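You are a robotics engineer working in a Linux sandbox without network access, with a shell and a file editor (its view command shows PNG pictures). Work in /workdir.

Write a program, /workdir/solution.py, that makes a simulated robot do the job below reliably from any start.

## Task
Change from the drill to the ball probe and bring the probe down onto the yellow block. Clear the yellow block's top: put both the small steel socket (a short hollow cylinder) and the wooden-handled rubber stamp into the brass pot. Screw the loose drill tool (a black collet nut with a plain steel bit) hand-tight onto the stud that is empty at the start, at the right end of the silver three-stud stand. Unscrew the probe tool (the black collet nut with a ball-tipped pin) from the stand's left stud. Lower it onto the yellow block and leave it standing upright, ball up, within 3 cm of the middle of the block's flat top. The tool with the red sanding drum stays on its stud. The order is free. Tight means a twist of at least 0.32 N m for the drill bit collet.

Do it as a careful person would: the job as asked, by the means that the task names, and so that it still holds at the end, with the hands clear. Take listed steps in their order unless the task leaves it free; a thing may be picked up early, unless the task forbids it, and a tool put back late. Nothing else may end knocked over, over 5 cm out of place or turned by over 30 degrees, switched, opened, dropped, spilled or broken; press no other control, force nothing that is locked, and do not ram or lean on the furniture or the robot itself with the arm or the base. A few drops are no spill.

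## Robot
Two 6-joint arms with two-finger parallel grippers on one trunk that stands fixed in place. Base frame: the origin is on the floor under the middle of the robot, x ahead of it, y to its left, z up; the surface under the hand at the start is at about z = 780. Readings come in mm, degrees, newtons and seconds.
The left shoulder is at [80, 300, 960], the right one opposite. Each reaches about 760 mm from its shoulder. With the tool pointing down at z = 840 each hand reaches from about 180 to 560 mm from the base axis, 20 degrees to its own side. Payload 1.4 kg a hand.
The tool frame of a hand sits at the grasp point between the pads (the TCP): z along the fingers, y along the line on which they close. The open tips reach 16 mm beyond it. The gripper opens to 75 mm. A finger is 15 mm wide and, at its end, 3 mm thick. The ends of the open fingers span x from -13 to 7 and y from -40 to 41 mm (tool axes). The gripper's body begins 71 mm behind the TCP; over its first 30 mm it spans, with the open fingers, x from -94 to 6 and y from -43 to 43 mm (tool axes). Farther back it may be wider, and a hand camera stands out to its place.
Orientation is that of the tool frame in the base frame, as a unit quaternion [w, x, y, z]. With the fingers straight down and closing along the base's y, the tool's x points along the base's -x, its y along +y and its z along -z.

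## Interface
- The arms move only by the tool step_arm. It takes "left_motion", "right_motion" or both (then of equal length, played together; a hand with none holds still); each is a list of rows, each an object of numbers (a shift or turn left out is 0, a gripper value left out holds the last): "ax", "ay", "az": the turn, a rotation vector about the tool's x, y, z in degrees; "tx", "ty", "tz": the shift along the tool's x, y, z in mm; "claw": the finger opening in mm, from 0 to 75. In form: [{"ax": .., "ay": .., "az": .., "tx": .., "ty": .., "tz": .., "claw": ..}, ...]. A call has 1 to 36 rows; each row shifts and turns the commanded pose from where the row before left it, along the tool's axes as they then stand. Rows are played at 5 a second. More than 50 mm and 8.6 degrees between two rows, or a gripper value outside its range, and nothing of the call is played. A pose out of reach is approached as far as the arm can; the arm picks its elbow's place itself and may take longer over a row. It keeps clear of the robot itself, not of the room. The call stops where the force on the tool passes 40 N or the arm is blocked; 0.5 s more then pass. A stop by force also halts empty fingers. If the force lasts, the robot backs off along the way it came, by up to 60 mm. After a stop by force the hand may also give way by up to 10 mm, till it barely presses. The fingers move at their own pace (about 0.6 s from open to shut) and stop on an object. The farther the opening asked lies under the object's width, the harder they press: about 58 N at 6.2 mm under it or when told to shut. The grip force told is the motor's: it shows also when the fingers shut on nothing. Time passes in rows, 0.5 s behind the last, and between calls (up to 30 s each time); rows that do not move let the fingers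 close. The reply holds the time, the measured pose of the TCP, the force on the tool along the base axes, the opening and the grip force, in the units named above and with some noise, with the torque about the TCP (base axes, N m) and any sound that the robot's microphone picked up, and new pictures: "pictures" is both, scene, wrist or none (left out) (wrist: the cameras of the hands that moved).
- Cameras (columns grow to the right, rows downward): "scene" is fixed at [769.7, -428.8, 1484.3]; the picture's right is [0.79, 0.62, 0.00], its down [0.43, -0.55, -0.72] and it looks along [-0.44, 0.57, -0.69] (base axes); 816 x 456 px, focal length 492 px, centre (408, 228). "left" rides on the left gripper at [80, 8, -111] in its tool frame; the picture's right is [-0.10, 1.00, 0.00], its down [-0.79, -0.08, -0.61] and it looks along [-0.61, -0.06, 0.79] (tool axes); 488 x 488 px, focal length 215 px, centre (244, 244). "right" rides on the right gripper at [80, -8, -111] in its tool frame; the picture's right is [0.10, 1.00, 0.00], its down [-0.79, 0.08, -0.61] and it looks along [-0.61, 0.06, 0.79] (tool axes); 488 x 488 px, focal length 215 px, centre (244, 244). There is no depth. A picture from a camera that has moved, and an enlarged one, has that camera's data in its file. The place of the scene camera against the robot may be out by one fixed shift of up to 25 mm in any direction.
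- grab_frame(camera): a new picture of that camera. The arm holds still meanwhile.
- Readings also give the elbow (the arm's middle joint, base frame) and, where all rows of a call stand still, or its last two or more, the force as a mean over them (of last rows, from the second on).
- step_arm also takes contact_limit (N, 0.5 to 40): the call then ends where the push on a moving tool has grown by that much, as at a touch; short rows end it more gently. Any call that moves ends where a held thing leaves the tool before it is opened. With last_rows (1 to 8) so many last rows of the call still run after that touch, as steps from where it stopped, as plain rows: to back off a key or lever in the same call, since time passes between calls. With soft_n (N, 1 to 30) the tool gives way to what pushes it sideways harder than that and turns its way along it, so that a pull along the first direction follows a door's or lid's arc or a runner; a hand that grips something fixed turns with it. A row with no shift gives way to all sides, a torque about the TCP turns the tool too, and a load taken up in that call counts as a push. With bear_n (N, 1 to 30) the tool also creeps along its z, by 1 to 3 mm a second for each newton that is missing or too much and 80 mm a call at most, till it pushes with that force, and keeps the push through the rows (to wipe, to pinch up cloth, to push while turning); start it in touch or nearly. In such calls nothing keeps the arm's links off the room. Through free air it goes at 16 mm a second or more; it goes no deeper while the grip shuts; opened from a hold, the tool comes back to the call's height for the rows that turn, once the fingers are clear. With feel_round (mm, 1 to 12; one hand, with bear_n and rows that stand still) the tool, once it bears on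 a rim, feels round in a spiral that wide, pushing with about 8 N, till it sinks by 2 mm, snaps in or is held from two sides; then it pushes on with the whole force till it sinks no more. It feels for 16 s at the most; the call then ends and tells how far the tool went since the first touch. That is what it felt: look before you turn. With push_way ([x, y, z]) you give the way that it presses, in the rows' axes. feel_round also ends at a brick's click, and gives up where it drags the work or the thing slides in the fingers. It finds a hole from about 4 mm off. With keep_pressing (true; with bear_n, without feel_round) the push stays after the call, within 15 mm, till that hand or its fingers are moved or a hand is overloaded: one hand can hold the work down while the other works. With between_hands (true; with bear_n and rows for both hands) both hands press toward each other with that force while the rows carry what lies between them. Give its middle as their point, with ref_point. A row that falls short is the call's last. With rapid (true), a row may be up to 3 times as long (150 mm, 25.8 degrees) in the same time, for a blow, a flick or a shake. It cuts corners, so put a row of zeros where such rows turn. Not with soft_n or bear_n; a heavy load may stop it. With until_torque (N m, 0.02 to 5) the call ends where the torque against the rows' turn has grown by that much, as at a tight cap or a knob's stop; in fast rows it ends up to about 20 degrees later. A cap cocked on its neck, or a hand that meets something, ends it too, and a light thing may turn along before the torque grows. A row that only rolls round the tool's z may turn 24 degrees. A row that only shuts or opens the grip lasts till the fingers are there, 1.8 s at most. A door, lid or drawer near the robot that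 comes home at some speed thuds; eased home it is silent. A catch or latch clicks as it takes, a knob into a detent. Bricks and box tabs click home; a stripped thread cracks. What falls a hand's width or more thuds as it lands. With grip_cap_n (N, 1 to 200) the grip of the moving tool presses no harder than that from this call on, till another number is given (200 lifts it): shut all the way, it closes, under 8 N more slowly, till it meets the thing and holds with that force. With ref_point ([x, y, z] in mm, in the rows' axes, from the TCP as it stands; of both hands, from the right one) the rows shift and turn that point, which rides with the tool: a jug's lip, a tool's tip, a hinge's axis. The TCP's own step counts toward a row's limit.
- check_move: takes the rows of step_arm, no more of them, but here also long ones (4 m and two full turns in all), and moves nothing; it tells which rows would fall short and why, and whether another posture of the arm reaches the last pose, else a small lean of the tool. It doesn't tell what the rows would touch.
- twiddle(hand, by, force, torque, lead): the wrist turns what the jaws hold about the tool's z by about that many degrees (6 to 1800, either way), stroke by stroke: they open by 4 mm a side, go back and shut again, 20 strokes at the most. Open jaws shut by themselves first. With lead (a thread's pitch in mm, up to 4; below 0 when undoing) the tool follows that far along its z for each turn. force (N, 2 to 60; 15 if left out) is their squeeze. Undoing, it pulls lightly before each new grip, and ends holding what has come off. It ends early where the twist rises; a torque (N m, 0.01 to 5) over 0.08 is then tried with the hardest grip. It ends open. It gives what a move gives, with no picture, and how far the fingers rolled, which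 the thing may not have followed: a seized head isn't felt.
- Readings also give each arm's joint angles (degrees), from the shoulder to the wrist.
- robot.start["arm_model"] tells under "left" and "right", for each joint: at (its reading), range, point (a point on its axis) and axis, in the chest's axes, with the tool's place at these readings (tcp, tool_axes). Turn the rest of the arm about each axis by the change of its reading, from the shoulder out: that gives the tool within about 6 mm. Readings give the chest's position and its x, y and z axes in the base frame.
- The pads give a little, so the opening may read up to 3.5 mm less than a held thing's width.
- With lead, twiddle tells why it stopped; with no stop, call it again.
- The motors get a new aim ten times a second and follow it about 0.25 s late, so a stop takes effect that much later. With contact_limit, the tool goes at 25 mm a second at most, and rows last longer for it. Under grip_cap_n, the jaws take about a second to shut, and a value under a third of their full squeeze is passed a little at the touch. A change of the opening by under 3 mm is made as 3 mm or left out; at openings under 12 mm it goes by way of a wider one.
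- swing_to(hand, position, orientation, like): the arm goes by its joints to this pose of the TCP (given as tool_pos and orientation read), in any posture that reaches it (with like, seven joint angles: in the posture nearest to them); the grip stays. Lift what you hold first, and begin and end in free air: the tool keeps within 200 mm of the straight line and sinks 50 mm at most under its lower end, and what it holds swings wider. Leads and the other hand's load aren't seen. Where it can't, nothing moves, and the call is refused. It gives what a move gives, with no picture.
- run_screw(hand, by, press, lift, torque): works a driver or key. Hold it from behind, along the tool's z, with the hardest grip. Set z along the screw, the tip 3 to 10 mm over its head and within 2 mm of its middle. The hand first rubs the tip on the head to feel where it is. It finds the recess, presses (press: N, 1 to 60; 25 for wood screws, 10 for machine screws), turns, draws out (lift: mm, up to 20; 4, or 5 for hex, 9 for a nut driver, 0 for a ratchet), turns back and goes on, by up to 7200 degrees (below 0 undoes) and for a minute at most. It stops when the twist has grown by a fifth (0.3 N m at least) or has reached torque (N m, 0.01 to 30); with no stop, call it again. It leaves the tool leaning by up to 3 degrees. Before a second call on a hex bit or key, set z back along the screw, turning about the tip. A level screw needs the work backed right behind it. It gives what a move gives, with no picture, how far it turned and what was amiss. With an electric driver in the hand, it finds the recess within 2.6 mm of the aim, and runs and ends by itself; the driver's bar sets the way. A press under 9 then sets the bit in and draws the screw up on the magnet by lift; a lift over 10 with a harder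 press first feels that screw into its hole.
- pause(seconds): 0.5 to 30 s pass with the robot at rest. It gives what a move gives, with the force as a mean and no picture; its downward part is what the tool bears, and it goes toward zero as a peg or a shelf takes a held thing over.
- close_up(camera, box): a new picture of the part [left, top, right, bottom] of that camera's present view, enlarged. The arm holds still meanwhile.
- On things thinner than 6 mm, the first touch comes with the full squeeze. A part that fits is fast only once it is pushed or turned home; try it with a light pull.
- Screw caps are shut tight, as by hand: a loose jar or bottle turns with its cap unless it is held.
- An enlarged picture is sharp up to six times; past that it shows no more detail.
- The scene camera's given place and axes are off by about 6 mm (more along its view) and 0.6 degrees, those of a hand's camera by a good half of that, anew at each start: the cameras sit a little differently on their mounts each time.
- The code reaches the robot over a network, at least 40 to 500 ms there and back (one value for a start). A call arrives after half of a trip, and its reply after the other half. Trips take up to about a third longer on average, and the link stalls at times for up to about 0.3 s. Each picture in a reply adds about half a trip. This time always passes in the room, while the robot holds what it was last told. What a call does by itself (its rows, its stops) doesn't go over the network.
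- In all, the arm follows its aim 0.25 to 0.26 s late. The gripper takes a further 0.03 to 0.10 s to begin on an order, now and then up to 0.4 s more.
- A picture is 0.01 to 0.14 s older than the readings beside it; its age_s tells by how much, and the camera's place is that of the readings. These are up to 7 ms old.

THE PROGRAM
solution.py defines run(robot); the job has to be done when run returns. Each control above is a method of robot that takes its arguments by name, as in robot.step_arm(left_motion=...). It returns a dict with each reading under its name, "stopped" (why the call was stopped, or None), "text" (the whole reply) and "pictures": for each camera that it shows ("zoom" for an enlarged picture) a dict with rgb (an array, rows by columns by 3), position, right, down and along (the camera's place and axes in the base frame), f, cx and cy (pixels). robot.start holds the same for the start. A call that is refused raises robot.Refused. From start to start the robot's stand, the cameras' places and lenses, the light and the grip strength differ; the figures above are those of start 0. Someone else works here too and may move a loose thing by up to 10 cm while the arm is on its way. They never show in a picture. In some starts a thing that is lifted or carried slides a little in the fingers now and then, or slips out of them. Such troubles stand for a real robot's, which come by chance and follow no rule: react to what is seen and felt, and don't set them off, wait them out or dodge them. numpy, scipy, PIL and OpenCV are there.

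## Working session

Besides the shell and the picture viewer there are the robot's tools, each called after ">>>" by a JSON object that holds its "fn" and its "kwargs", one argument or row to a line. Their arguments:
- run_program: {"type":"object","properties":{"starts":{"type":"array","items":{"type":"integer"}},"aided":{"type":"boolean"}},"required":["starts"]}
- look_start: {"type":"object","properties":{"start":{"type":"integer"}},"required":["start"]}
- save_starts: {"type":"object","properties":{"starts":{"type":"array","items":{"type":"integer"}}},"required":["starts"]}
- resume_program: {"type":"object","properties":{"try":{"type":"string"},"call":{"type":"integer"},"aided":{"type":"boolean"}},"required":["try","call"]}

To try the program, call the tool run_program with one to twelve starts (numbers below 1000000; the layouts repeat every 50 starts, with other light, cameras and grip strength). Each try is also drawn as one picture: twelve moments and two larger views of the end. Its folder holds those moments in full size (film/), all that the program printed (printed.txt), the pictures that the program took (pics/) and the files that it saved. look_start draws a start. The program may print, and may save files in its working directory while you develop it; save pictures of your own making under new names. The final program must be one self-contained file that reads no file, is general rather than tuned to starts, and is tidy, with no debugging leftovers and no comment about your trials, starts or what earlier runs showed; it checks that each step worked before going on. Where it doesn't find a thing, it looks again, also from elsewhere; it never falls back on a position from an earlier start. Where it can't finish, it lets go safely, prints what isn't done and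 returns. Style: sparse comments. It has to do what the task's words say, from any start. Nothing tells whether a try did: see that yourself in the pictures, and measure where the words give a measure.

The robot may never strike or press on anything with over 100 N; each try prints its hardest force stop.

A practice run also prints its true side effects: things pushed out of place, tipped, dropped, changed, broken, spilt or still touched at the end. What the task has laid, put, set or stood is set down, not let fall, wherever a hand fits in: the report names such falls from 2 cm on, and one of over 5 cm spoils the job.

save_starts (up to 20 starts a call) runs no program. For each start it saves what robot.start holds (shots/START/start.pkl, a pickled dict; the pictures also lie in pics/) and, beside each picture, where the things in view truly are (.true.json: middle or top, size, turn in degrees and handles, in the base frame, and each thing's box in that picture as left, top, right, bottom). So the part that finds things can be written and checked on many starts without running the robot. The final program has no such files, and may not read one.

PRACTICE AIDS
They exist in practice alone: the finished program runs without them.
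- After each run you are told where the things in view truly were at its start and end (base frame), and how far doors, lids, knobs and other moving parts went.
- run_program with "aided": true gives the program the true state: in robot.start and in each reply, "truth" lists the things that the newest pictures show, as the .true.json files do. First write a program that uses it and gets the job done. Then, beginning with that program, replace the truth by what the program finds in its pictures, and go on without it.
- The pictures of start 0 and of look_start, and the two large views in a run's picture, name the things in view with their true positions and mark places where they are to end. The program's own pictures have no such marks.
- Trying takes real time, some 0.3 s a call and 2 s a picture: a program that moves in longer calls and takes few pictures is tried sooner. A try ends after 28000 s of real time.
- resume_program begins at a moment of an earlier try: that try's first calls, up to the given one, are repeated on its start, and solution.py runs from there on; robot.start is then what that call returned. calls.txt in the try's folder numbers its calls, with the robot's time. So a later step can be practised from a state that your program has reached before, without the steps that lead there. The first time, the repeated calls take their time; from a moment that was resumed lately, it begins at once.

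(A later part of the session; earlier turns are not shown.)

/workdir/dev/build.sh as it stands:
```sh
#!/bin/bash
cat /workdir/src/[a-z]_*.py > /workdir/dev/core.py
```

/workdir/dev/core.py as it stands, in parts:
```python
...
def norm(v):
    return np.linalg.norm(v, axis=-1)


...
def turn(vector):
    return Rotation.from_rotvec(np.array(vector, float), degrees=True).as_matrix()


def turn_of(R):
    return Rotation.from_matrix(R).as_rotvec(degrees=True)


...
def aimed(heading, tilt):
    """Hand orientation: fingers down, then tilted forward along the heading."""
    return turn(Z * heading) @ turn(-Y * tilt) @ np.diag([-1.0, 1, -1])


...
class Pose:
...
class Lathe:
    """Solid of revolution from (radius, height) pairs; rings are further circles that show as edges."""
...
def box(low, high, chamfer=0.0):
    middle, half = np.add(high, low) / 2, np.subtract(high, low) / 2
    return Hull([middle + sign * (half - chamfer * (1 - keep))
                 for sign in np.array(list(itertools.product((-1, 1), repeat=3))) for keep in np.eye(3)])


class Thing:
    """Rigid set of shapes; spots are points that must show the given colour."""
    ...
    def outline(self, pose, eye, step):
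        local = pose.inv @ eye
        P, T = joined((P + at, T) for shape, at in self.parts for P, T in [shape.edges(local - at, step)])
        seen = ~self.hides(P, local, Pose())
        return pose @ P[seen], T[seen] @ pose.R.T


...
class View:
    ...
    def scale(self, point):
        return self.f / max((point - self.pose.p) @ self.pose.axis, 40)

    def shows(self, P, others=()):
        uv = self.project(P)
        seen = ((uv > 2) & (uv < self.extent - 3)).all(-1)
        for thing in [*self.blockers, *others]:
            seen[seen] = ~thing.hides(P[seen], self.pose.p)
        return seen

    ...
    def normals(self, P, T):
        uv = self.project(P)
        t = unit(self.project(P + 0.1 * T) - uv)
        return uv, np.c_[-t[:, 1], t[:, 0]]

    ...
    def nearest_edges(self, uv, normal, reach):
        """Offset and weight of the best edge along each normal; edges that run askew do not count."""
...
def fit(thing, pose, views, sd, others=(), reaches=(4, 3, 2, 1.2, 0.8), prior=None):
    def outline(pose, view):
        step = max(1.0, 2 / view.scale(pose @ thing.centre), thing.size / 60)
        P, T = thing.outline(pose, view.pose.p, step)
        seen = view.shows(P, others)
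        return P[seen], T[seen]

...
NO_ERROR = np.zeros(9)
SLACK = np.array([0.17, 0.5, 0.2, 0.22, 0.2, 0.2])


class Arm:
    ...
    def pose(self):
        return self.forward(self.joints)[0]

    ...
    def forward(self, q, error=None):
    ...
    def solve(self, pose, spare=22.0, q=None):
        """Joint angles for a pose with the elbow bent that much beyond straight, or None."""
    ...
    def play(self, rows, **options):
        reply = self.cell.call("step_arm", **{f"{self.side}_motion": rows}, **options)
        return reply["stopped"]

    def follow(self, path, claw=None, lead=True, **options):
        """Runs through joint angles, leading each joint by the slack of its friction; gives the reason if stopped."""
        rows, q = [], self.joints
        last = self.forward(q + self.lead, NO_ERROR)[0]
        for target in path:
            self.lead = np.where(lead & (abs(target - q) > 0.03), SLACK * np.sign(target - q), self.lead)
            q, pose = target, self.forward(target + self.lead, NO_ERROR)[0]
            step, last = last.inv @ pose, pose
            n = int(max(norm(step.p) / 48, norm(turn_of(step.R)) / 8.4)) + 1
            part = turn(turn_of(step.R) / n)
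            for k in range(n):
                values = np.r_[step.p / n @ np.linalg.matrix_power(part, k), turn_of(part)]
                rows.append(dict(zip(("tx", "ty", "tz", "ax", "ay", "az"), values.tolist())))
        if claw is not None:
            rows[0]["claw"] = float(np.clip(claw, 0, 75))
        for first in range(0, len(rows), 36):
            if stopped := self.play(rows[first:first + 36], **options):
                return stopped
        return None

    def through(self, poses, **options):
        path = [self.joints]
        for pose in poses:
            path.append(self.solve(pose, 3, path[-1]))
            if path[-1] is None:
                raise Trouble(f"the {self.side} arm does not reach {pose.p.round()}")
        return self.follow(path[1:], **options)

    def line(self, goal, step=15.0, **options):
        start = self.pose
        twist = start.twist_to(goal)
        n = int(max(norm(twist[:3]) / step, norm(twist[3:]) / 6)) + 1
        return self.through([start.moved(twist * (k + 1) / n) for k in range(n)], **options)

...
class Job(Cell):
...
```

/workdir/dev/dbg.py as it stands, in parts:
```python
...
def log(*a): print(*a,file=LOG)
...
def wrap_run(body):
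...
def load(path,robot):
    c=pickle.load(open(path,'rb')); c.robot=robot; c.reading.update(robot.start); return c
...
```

View /workdir/pics/v.jpg

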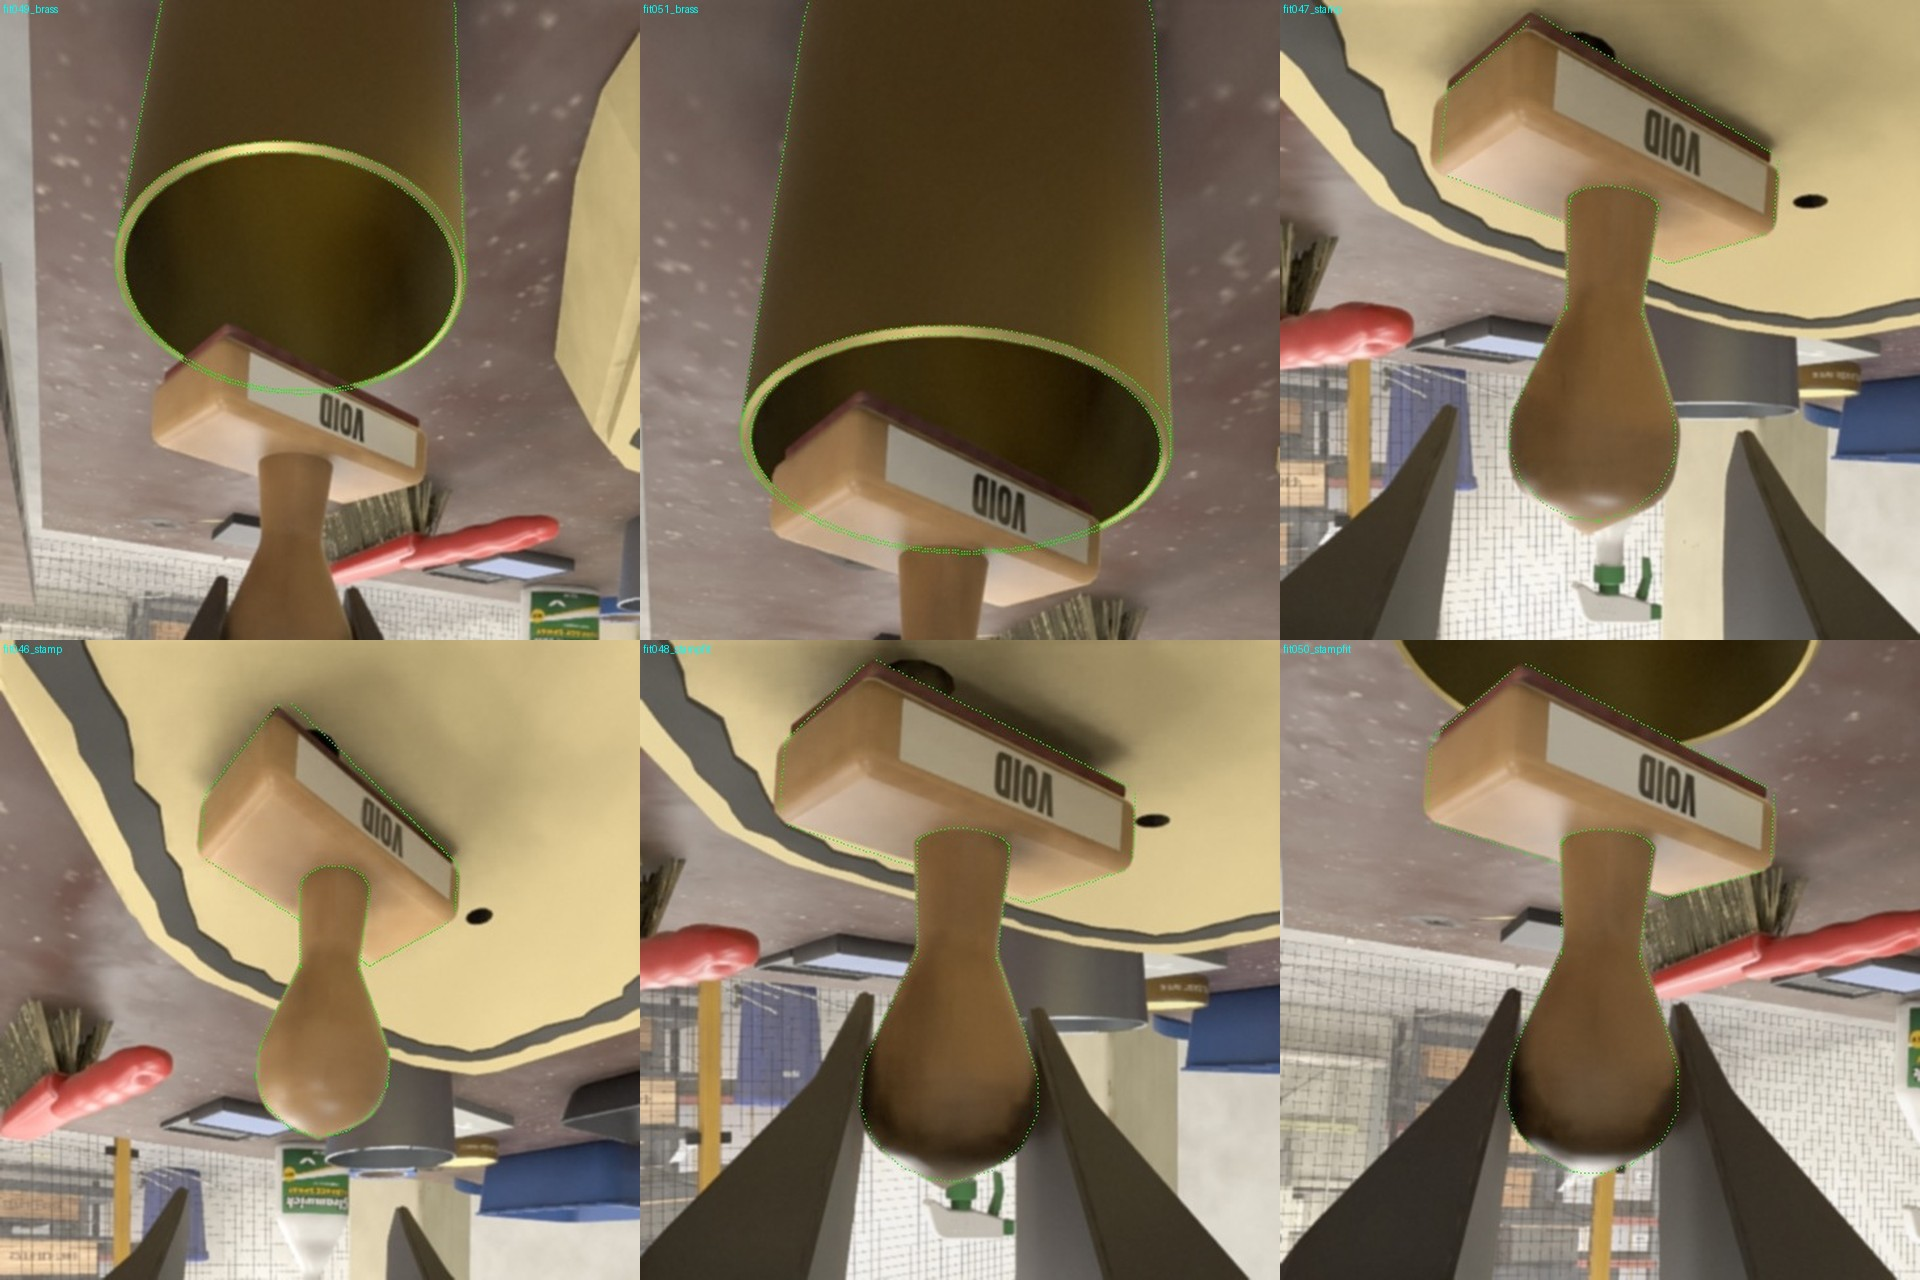

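```bash
cd /workdir/dev; cat > shp.py <<'E'
import sys,pickle,numpy as np,core,time
from core import *
np.set_printoptions(precision=2,suppress=True,linewidth=220)
S=pickle.load(open('/tmp/sit_015_start0.pkl','rb'))
S=[S[i-1] for i in (40,41)]
for s in S: s['view'].log=s['view'].log.astype(np.float32)
def make(x):
    a,b,z0,z1,ch,ra,rb=x[:7]; h=x[7:]
    return Thing('stamp',[box((-a,-b,z0),(a,b,z1),ch),box((-ra,-rb,0),(ra,rb,z0+.5),.3),Lathe([(h[0],z1),(h[1],h[2]),(h[3],h[4]),(h[5],h[6]),(h[7],h[8]),(h[9],h[10]),(h[11],h[12]),(0.6,h[13])])])
x=np.array([15.8,30.8,3,17,1.5,14,29, 8.5,7.2,37,12.4,49,15.5,58,15.8,64.5,13.1,70.5,8,75,78])
poses=[s['r'][0] for s in S]
def cost(x,refit=False):
    t=make(x); c=[]
    for i,s in enumerate(S):
        v=s['view']
        if refit: poses[i],sh,_=fit(t,poses[i],[v],[15,15,2.5,1,1,15],reaches=(2,1.2,.8)); print('%.2f'%sh,poses[i].p,end=' ')
        P,T=t.outline(poses[i],v.pose.p,.6); m=v.shows(P); uv,n=v.normals(P[m],T[m]); sc=v.scale(P.mean(0))
        o,w=v.nearest_edges(uv,n,1.5*sc); c.append(np.mean(np.where(w>.2,np.minimum(abs(o)/sc,1),1)))
    return np.mean(c)
for it,d in enumerate((.6,.4,.3,.2,.15)):
    best=cost(x,True); print(best,x)
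    for k in range(len(x)):
        for sg in (1,-1):
            while True:
                y=x.copy(); y[k]+=sg*d
                c=cost(y)
                if c<best-1e-3: best,x=c,y
                else: break
print(cost(x,True),x)
E
python shp.py
```

```text
0.66 [596.81  89.68 835.43] 0.71 [599.97  93.29 833.74] 0.3356178154562729 [15.8 30.8  3.  17.   1.5 14.  29.   8.5  7.2 37.  12.4 49.  15.5 58.  15.8 64.5 13.1 70.5  8.  75.  78. ]
0.74 [597.11  90.05 835.13] 0.77 [600.04  93.35 833.71] 0.29772254736150605 [15.8 30.8  3.  17.   1.5 14.  29.   9.1  7.2 37.  12.4 49.6 15.5 58.  15.8 66.3 14.3 70.5  8.6 75.  78.6]
0.75 [597.07  90.04 835.09] 0.75 [599.86  93.45 833.62] 0.2668018391647571 [15.8 30.8  3.  17.   1.5 13.6 29.   8.7  7.2 36.6 12.4 49.6 15.5 58.  15.8 66.3 14.3 70.5  8.6 75.  78.6]
0.76 [597.09  90.08 835.06] 0.75 [599.81  93.41 833.64] 0.26494094698036924 [15.8 30.8  3.  17.   1.5 13.6 29.   8.7  7.2 36.6 12.4 49.6 15.5 58.  15.8 66.3 14.3 70.8  8.6 75.  78.6]
0.77 [597.04  90.06 835.07] 0.75 [599.58  93.24 833.77] 0.2582836336474762 [15.6 30.8  3.  17.   1.5 13.6 29.   8.7  7.2 36.6 12.4 49.6 15.5 58.  15.8 66.3 14.3 70.8  8.6 75.  79. ]
0.78 [597.02  90.04 835.08] 0.76 [599.47  93.18 833.79] 0.2510222324649974 [15.6  30.8   3.   17.    1.5  13.45 29.    8.7   7.2  36.6  12.4  49.75 15.5  58.   15.8  66.3  14.3  70.8   8.6  75.   79.  ]
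```

```bash
cd /workdir; python - <<'E'
p='src/c_arm.py'; s=open(p).read()
old=s[s.index("    def follow("):s.index("    def through(")]
new='''    def follow(self, path, claw=None, lead=True, **options):
        """Runs through joint angles, leading each joint by the slack of its friction; gives the reason if stopped."""
        rows, q, stopped = [], self.joints, None
        last = self.forward(q + self.lead, NO_ERROR)[0]
        for target in path:
            moves = lead & ((abs(target - q) > LEAST_TURN) | ((target - q) * self.lead > 0.9 * SLACK * abs(target - q)))
            self.lead, q = np.where(moves, SLACK * np.sign(target - q), self.lead), np.where(moves, target, q)
            pose = self.forward(target + self.lead, NO_ERROR)[0]
            step, last = last.inv @ pose, pose
            n = int(max(norm(step.p) / 48, norm(turn_of(step.R)) / 8.4)) + 1
            part = turn(turn_of(step.R) / n)
            for k in range(n):
                values = np.r_[step.p / n @ np.linalg.matrix_power(part, k), turn_of(part)]
                rows.append(dict(zip(("tx", "ty", "tz", "ax", "ay", "az"), values.tolist())))
        if claw is not None:
            rows[0]["claw"] = float(np.clip(claw, 0, 75))
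        while rows and not stopped:
            stopped, rows = self.play(rows[:36], **options), rows[36:]
        if not stopped:
            self.lead = np.clip(self.lead + OBSERVE * (path[-1] - self.joints), -SLACK, SLACK)
        return stopped

'''
s=s.replace(old,new).replace("SLACK = np.array([0.17, 0.5, 0.2, 0.22, 0.2, 0.2])","SLACK = np.array([0.17, 0.5, 0.2, 0.22, 0.2, 0.2])\nLEAST_TURN, OBSERVE = 0.1, 1")
open(p,'w').write(s)
E
dev/build.sh; cat > solution.py <<'E'
import sys; sys.path.insert(0,'/workdir/dev')
from dbg import *
import core
def body(robot):
    c=Job(robot); a=c.left; S0=core.SLACK.copy()
    for j3 in (85,55,38):
        R=aimed(0,30)
        for x in range(760,300,-2):
            p=Pose((x,300,900),R); q=a.solve(p,5)
            if q is not None and q[2]>=j3: break
        a.line(p,25)
        for lt,ob,sc in ((.03,0,1),(.1,0,1),(.1,1,1),(.1,1,.7),(.2,1,1),(.1,0,0)):
            core.LEAST_TURN,core.OBSERVE,core.SLACK=lt,ob,S0*sc+1e-6; a.lead=np.clip(a.lead,-core.SLACK,core.SLACK)
            rng=np.random.default_rng(1); E=[]
            for k in range(6):
                g=p+rng.normal(0,1,3)*(3,3,6); e=[]
                for _ in range(3):
                    a.line(g,5); e.append(a.pose.p-g.p)
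                E.append(e)
            log('R',j3,lt,ob,sc,*[np.sqrt((np.array(E)[:,i]**2).mean(0)) for i in range(3)])
run=wrap_run(body)
E
```

```text
(no output)
```

>>> {"fn": "run_program", "kwargs": {
  "starts": [0,7],
  "aided": true
}}

```text
start 0: the program ran to its end; ended at 424 s after 327 calls; force stops 0; side effects: none; picture: runs/017_start0/film.png
truly, at the start (base frame, mm): socket middle [580.0, 144.0, 852.0], turned -90.0 degrees; brass oil pot middle [600.0, -120.0, 820.0], turned -90.0 degrees; rubber stamp middle [580.0, 78.0, 872.0], turned -90.0 degrees; right collet stud middle [400.0, -5.0, 809.0], turned -90.0 degrees; left collet stud middle [400.0, 165.0, 809.0], turned -90.0 degrees; ball probe collet middle [400.0, 165.0, 853.0], turned -90.0 degrees; yellow block top top [580.0, 110.0, 835.0], turned 0.0 degrees; sanding block middle [380.0, 480.0, 795.0], turned -80.0 degrees; sanding drum collet middle [400.0, 80.0, 853.0], turned -90.0 degrees; drill bit collet middle [490.0, -110.0, 817.0], turned -90.0 degrees; small yellow block middle [578.0, 110.0, 813.0], turned 0.0 degrees; sponge middle [380.0, 630.0, 796.0]; index card middle [510.0, 640.0, 781.0], turned -95.0 degrees; molded cover middle [680.0, 570.0, 797.0], turned -86.0 degrees; scrap tin middle [800.0, 350.0, 818.0], turned -90.0 degrees
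truly, at the end (base frame, mm): socket middle [580.0, 144.0, 852.0], turned -90.0 degrees; brass oil pot middle [600.0, -120.0, 820.0], turned -90.0 degrees; rubber stamp middle [580.0, 78.0, 872.0], turned -90.0 degrees; right collet stud middle [400.0, -5.0, 809.0], turned -90.0 degrees; left collet stud middle [400.0, 165.0, 809.0], turned -90.0 degrees; ball probe collet middle [400.0, 165.0, 853.0], turned -90.0 degrees; yellow block top top [580.0, 110.0, 835.0], turned 0.0 degrees; scrap tin middle [800.0, 350.0, 818.0], turned -90.0 degrees; small yellow block middle [578.0, 110.0, 813.0], turned 0.0 degrees; drill bit collet middle [490.0, -110.0, 817.0], turned -90.0 degrees; molded cover middle [680.0, 570.0, 797.0], turned -86.0 degrees; plastic test coupon middle [850.0, 510.0, 786.0], turned -93.0 degrees; sanding drum collet middle [400.0, 80.0, 853.0], turned -90.0 degrees; sanding block middle [380.0, 480.0, 795.0], turned -80.0 degrees; hand brush middle [859.0, 100.0, 819.0], turned 0.0 degrees; index card middle [510.0, 640.0, 781.0], turned -95.0 degrees

start 7: the program ran to its end; ended at 339 s after 327 calls; force stops 0; side effects: none; picture: runs/017_start7/film.png
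truly, at the start (base frame, mm): socket middle [630.0, 94.0, 852.0], turned -90.0 degrees; brass oil pot middle [650.0, -170.0, 820.0], turned -90.0 degrees; rubber stamp middle [630.0, 28.0, 872.0], turned -90.0 degrees; right collet stud middle [450.0, -55.0, 809.0], turned -90.0 degrees; left collet stud middle [450.0, 115.0, 809.0], turned -90.0 degrees; ball probe collet middle [450.0, 115.0, 853.0], turned -90.0 degrees; yellow block top top [630.0, 60.0, 835.0], turned 0.0 degrees; sanding block middle [430.0, 430.0, 795.0], turned -80.0 degrees; drill bit collet middle [540.0, -160.0, 817.0], turned -90.0 degrees; sanding drum collet middle [450.0, 30.0, 853.0], turned -90.0 degrees; sponge middle [430.0, 580.0, 796.0]; small yellow block middle [628.0, 60.0, 813.0], turned 0.0 degrees; index card middle [560.0, 590.0, 781.0], turned -95.0 degrees; molded cover middle [730.0, 520.0, 797.0], turned -86.0 degrees
truly, at the end (base frame, mm): socket middle [630.0, 94.0, 852.0], turned -90.0 degrees; brass oil pot middle [650.0, -170.0, 820.0], turned -90.0 degrees; rubber stamp middle [630.0, 28.0, 872.0], turned -90.0 degrees; right collet stud middle [450.0, -55.0, 809.0], turned -90.0 degrees; left collet stud middle [450.0, 115.0, 809.0], turned -90.0 degrees; ball probe collet middle [450.0, 115.0, 853.0], turned -90.0 degrees; yellow block top top [630.0, 60.0, 835.0], turned 0.0 degrees; drill bit collet middle [540.0, -160.0, 817.0], turned -90.0 degrees; scrap tin middle [850.0, 300.0, 818.0], turned -90.0 degrees; small yellow block middle [628.0, 60.0, 813.0], turned 0.0 degrees; molded cover middle [730.0, 520.0, 797.0], turned -86.0 degrees; sanding block middle [430.0, 430.0, 795.0], turned -80.0 degrees; index card middle [560.0, 590.0, 781.0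], turned -95.0 degrees; sanding drum collet middle [450.0, 30.0, 853.0], turned -90.0 degrees; sponge middle [430.0, 580.0, 796.0]; hand brush middle [909.0, 50.0, 819.0], turned 0.0 degrees
```

```bash
cd /workdir; grep "^R" runs/017*/log.txt | cut -d: -f2; ls -l --time-style=full-iso runs/017*/log.txt
```

```text
R 85 0.03 0 1 [1.5 0.7 1.6] [1.3 1.  1.4] [1.6 0.7 1.5]
R 85 0.1 0 1 [2.4 0.8 2.1] [0.9 0.5 1.1] [1.3 1.  1.2]
R 85 0.1 1 1 [1.3 1.  1.6] [0.9 0.6 1. ] [0.8 0.4 0.8]
R 85 0.1 1 0.7 [1.2 0.6 2.1] [0.8 0.5 1.8] [0.5 0.5 1.2]
R 85 0.2 1 1 [1.4 0.8 1.9] [0.8 0.5 0.8] [0.9 0.6 1.1]
R 85 0.1 0 0 [1.4 1.1 4.8] [1.7 0.7 4.2] [1.7 0.6 2.9]
R 55 0.03 0 1 [1.6 1.  2.8] [1.5 0.5 1.9] [1.  1.1 1.9]
R 55 0.1 0 1 [2.  0.6 3.4] [1.3 0.7 1.6] [1.1 1.  1.2]
R 55 0.1 1 1 [0.8 0.7 3.4] [0.6 0.4 3.2] [1.1 0.5 3.1]
R 55 0.1 1 0.7 [1.9 0.7 6.3] [0.7 0.6 2.5] [0.6 0.7 1.5]
R 55 0.2 1 1 [1.2 0.5 6.5] [0.7 0.5 2.8] [1.2 0.7 1.9]
R 55 0.1 0 0 [1.6 1.4 5.6] [1.  0.9 4.7] [0.9 0.8 3.3]
R 38 0.03 0 1 [1.3 0.7 6. ] [1.2 1.1 2.7] [1.4 0.9 3. ]
R 38 0.1 0 1 [0.7 0.8 4.6] [1.1 0.8 2.5] [0.6 0.6 1.3]
R 38 0.1 1 1 [0.8 1.  5.5] [1.  0.8 2. ] [1.1 0.6 5.5]
R 38 0.1 1 0.7 [1.5 0.5 6.5] [1.  0.7 4.4] [1.  0.4 2.8]
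R 38 0.2 1 1 [1.2 1.2 4.8] [1.1 0.5 2.4] [0.7 0.6 3. ]
R 38 0.1 0 0 [1.7 0.9 9.2] [0.8 0.3 3.9] [1.3 0.4 2.8]
R 85 0.03 0 1 [1.8 1.  2.4] [0.9 1.3 1.5] [1.2 1.  1.2]
R 85 0.1 0 1 [1.6 1.2 2.6] [1.1 0.4 1.6] [1.6 0.8 1.2]
R 85 0.1 1 1 [1.1 0.8 1.4] [1.  0.7 1.3] [1.2 0.5 1.5]
R 85 0.1 1 0.7 [1.1 0.5 3.2] [0.8 1.  1.9] [0.8 0.5 1.1]
R 85 0.2 1 1 [1.  1.2 2.6] [0.8 0.8 1.9] [1.  0.6 1.2]
R 85 0.1 0 0 [1.3 0.7 4.2] [1.2 0.4 3. ] [0.9 0.5 2.5]
R 55 0.03 0 1 [1.2 0.8 4.8] [1.1 0.8 2.8] [1.2 1.1 1.9]
R 55 0.1 0 1 [1.6 0.6 5.1] [1.3 0.6 0.8] [1.  0.8 2. ]
R 55 0.1 1 1 [1.  0.8 4.5] [0.7 0.2 2.1] [1.1 0.7 1.4]
R 55 0.1 1 0.7 [1.3 0.9 7.2] [1.2 0.7 2.4] [1.2 0.7 3.9]
R 55 0.2 1 1 [1.1 1.3 4.9] [0.4 0.8 1.5] [0.9 0.3 1.4]
R 55 0.1 0 0 [1.4 0.6 6.7] [1.  0.6 2. ] [0.6 0.4 2.6]
R 38 0.03 0 1 [1.2 1.  6.6] [2.  1.4 6.6] [1.7 1.1 6.6]
R 38 0.1 0 1 [1.  0.6 4. ] [1.2 0.7 4.3] [0.9 0.4 3.2]
R 38 0.1 1 1 [1.2 0.4 7.2] [0.9 0.7 1.5] [1.  0.9 4.7]
R 38 0.1 1 0.7 [1.5 0.8 7.1] [0.8 0.4 1.4] [1.5 0.4 4.8]
R 38 0.2 1 1 [1.8 0.5 5.8] [1.4 0.2 3.5] [1.4 0.3 4.3]
R 38 0.1 0 0 [ 1.9  0.7 11.3] [0.6 0.9 2. ] [0.6 0.5 3.2]
-rw-r--r-- 1 agent agent 36335 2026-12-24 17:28:10.734634439 +0000 runs/017_start0/log.txt
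-rw-r--r-- 1 agent agent 36375 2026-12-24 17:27:37.374207880 +0000 runs/017_start7/log.txt
```

```bash
cd /workdir/dev; cat > band.py <<'E'
import sys,pickle,numpy as np,core
from core import *
np.set_printoptions(precision=2,suppress=True,linewidth=220,sign=' ')
for run in sys.argv[1:]:
    start,calls=pickle.load(open('../runs/'+run+'/calls.pkl','rb'))
    class R: pass
    r=R(); r.start=start
    c=Job(r); arm=c.left; cmd=arm.pose; D=[]; q0=arm.joints
    for n,(name,k,rep) in enumerate(calls,1):
        c.reading.update(rep)
        for row in k['left_motion']:
            cmd=cmd@Pose([row.get(a,0) for a in('tx','ty','tz')],turn([row.get(a,0) for a in('ax','ay','az')]))
        q=arm.joints; qc=arm.solve(cmd,-10,q); D.append((qc-q,q-q0,q)); q0=q
    D=np.array(D)
    for b in range(3):
        d=D[109*b+1:109*b+109]
        out=[]
        for j in range(6):
            up,dn=d[d[:,1,j]>.15,0,j],d[d[:,1,j]<-.15,0,j]
            out.append('%.2f±%.2f(%.2f)'%((up.mean()-dn.mean())/2,np.r_[up-up.mean(),dn-dn.mean()].std(),(up.mean()+dn.mean())/2) if len(up) and len(dn) else '-')
        print(run,int(d[:,2,2].mean()),*out)
E
python band.py 017_start0 017_start7
```

```text
017_start0 85 0.14±0.13(-0.02) 0.70±0.18(-0.10) 0.33±0.34(-0.00) 0.16±0.28(-0.06) 0.14±0.15(-0.06) 0.16±0.11(0.02)
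017_start0 55 0.08±0.16(0.01) 0.72±0.37(-0.24) 0.24±0.57(0.28) 0.07±0.37(-0.28) 0.13±0.17(-0.04) 0.14±0.16(-0.07)
017_start0 39 0.09±0.12(0.03) 0.71±0.59(-0.36) 0.22±0.95(0.49) 0.12±0.59(-0.38) 0.09±0.12(-0.04) 0.14±0.12(-0.08)
017_start7 85 0.14±0.13(0.03) 0.77±0.19(-0.07) 0.42±0.31(-0.20) 0.20±0.25(0.03) 0.06±0.14(-0.04) 0.14±0.15(-0.00)
017_start7 55 0.12±0.13(0.01) 0.89±0.24(-0.13) 0.30±0.42(-0.06) 0.21±0.34(-0.11) 0.13±0.16(0.02) 0.08±0.11(0.02)
017_start7 39 0.10±0.12(-0.03) 0.75±0.51(-0.40) 0.16±0.87(0.64) 0.22±0.58(-0.56) 0.12±0.13(0.06) 0.10±0.12(0.08)
```

```bash
cd /workdir; sed -i 's/^SLACK = .*/SLACK = np.array([0.14, 0.7, 0.33, 0.18, 0.13, 0.14])/' src/c_arm.py; dev/build.sh; sed -i 's/for lt,ob,sc in .*/for lt,ob,sc in ((.1,1,1),(.1,0,1),(.1,.5,1),(.1,1,1.15)):/' solution.py
```

```text
(no output)
```

>>> {"fn": "run_program", "kwargs": {
  "starts": [0,7],
  "aided": true
}}

```text
start 0: the program ran to its end; ended at 281 s after 219 calls; force stops 0; side effects: none; picture: runs/018_start0/film.png
truly, at the start (base frame, mm): socket middle [580.0, 144.0, 852.0], turned -90.0 degrees; brass oil pot middle [600.0, -120.0, 820.0], turned -90.0 degrees; rubber stamp middle [580.0, 78.0, 872.0], turned -90.0 degrees; right collet stud middle [400.0, -5.0, 809.0], turned -90.0 degrees; left collet stud middle [400.0, 165.0, 809.0], turned -90.0 degrees; ball probe collet middle [400.0, 165.0, 853.0], turned -90.0 degrees; yellow block top top [580.0, 110.0, 835.0], turned 0.0 degrees; sanding block middle [380.0, 480.0, 795.0], turned -80.0 degrees; sanding drum collet middle [400.0, 80.0, 853.0], turned -90.0 degrees; drill bit collet middle [490.0, -110.0, 817.0], turned -90.0 degrees; small yellow block middle [578.0, 110.0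, 813.0], turned 0.0 degrees; sponge middle [380.0, 630.0, 796.0]; index card middle [510.0, 640.0, 781.0], turned -95.0 degrees; molded cover middle [680.0, 570.0, 797.0], turned -86.0 degrees; scrap tin middle [800.0, 350.0, 818.0], turned -90.0 degrees
truly, at the end (base frame, mm): socket middle [580.0, 144.0, 852.0], turned -90.0 degrees; brass oil pot middle [600.0, -120.0, 820.0], turned -90.0 degrees; rubber stamp middle [580.0, 78.0, 872.0], turned -90.0 degrees; right collet stud middle [400.0, -5.0, 809.0], turned -90.0 degrees; left collet stud middle [400.0, 165.0, 809.0], turned -90.0 degrees; ball probe collet middle [400.0, 165.0, 853.0], turned -90.0 degrees; yellow block top top [580.0, 110.0, 835.0], turned 0.0 degrees; scrap tin middle [800.0, 350.0, 818.0], turned -90.0 degrees; small yellow block middle [578.0, 110.0, 813.0], turned 0.0 degrees; drill bit collet middle [490.0, -110.0, 817.0], turned -90.0 degrees; molded cover middle [680.0, 570.0, 797.0], turned -86.0 degrees; plastic test coupon middle [850.0, 510.0, 786.0], turned -93.0 degrees; sanding drum collet middle [400.0, 80.0, 853.0], turned -90.0 degrees; sanding block middle [380.0, 480.0, 795.0], turned -80.0 degrees; hand brush middle [859.0, 100.0, 819.0], turned 0.0 degrees; index card middle [510.0, 640.0, 781.0], turned -95.0 degrees

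start 7: the program ran to its end; ended at 222 s after 219 calls; force stops 0; side effects: none; picture: runs/018_start7/film.png
truly, at the start (base frame, mm): socket middle [630.0, 94.0, 852.0], turned -90.0 degrees; brass oil pot middle [650.0, -170.0, 820.0], turned -90.0 degrees; rubber stamp middle [630.0, 28.0, 872.0], turned -90.0 degrees; right collet stud middle [450.0, -55.0, 809.0], turned -90.0 degrees; left collet stud middle [450.0, 115.0, 809.0], turned -90.0 degrees; ball probe collet middle [450.0, 115.0, 853.0], turned -90.0 degrees; yellow block top top [630.0, 60.0, 835.0], turned 0.0 degrees; sanding block middle [430.0, 430.0, 795.0], turned -80.0 degrees; drill bit collet middle [540.0, -160.0, 817.0], turned -90.0 degrees; sanding drum collet middle [450.0, 30.0, 853.0], turned -90.0 degrees; sponge middle [430.0, 580.0, 796.0]; small yellow block middle [628.0, 60.0, 813.0], turned 0.0 degrees; index card middle [560.0, 590.0, 781.0], turned -95.0 degrees; molded cover middle [730.0, 520.0, 797.0], turned -86.0 degrees
truly, at the end (base frame, mm): socket middle [630.0, 94.0, 852.0], turned -90.0 degrees; brass oil pot middle [650.0, -170.0, 820.0], turned -90.0 degrees; rubber stamp middle [630.0, 28.0, 872.0], turned -90.0 degrees; right collet stud middle [450.0, -55.0, 809.0], turned -90.0 degrees; left collet stud middle [450.0, 115.0, 809.0], turned -90.0 degrees; ball probe collet middle [450.0, 115.0, 853.0], turned -90.0 degrees; yellow block top top [630.0, 60.0, 835.0], turned 0.0 degrees; drill bit collet middle [540.0, -160.0, 817.0], turned -90.0 degrees; scrap tin middle [850.0, 300.0, 818.0], turned -90.0 degrees; small yellow block middle [628.0, 60.0, 813.0], turned 0.0 degrees; sanding block middle [430.0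, 430.0, 795.0], turned -80.0 degrees; molded cover middle [730.0, 520.0, 797.0], turned -86.0 degrees; index card middle [560.0, 590.0, 781.0], turned -95.0 degrees; sanding drum collet middle [450.0, 30.0, 853.0], turned -90.0 degrees; sponge middle [430.0, 580.0, 796.0]; hand brush middle [909.0, 50.0, 819.0], turned 0.0 degrees
```

```bash
cd /workdir; grep "^R" runs/018*/log.txt | cut -d: -f2
```

```text
R 85 0.1 1 1 [0.9 0.7 1.1] [1.5 0.4 0.7] [0.7 0.7 0.7]
R 85 0.1 0 1 [1.7 0.7 1.4] [1.1 0.7 0.8] [1.4 0.9 1.3]
R 85 0.1 0.5 1 [1.9 0.9 1.3] [1.  0.3 0.8] [1.9 0.2 1.4]
R 85 0.1 1 1.15 [1.2 0.7 1.8] [0.6 0.4 0.8] [1.6 0.6 1.2]
R 55 0.1 1 1 [1.4 1.  4. ] [0.7 0.6 1.5] [0.5 0.5 1.9]
R 55 0.1 0 1 [0.8 0.9 3.2] [1.4 0.7 2.1] [1.1 0.6 1.7]
R 55 0.1 0.5 1 [1.1 1.  3.5] [1.1 0.9 2. ] [0.7 0.4 2.2]
R 55 0.1 1 1.15 [1.3 0.7 2.6] [1.3 0.5 1.1] [0.8 0.5 2.9]
R 38 0.1 1 1 [0.9 1.  4.4] [1.5 0.3 4.1] [0.5 0.6 2.5]
R 38 0.1 0 1 [0.6 0.9 2.4] [1.3 0.7 3. ] [0.7 0.5 3. ]
R 38 0.1 0.5 1 [0.7 0.7 4.5] [0.9 0.5 1. ] [0.8 0.4 2.6]
R 38 0.1 1 1.15 [1.2 0.8 3.5] [1.  1.  2.7] [0.7 0.9 3.3]
R 85 0.1 1 1 [1.3 0.9 0.9] [0.9 0.5 1.2] [0.6 0.4 0.9]
R 85 0.1 0 1 [1.1 0.9 1. ] [0.6 0.4 1.1] [1.  0.7 0.6]
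R 85 0.1 0.5 1 [0.8 0.9 1.6] [0.6 0.4 1.1] [0.5 0.5 1.2]
R 85 0.1 1 1.15 [1.2 0.6 1.6] [0.7 0.7 1.2] [1.  1.  1.3]
R 55 0.1 1 1 [1.5 0.9 2.8] [0.6 0.8 0.7] [0.7 0.5 0.9]
R 55 0.1 0 1 [1.5 0.6 2.3] [1.1 0.3 2. ] [1.1 0.3 1.8]
R 55 0.1 0.5 1 [1.4 0.6 4.2] [0.7 0.7 2.5] [1.  0.7 2.2]
R 55 0.1 1 1.15 [0.8 0.6 2.3] [1.1 0.5 2. ] [1.6 0.6 2.6]
R 38 0.1 1 1 [1.7 0.7 5.1] [1.1 0.6 3.7] [1.  0.4 1.8]
R 38 0.1 0 1 [2.  0.2 3. ] [1.8 0.6 4. ] [2.3 0.7 6.2]
R 38 0.1 0.5 1 [1.5 0.5 4.2] [0.5 1.  1. ] [1.7 0.4 4.5]
R 38 0.1 1 1.15 [1.  0.9 2.4] [1.3 0.5 2.8] [1.8 0.3 5.3]
```

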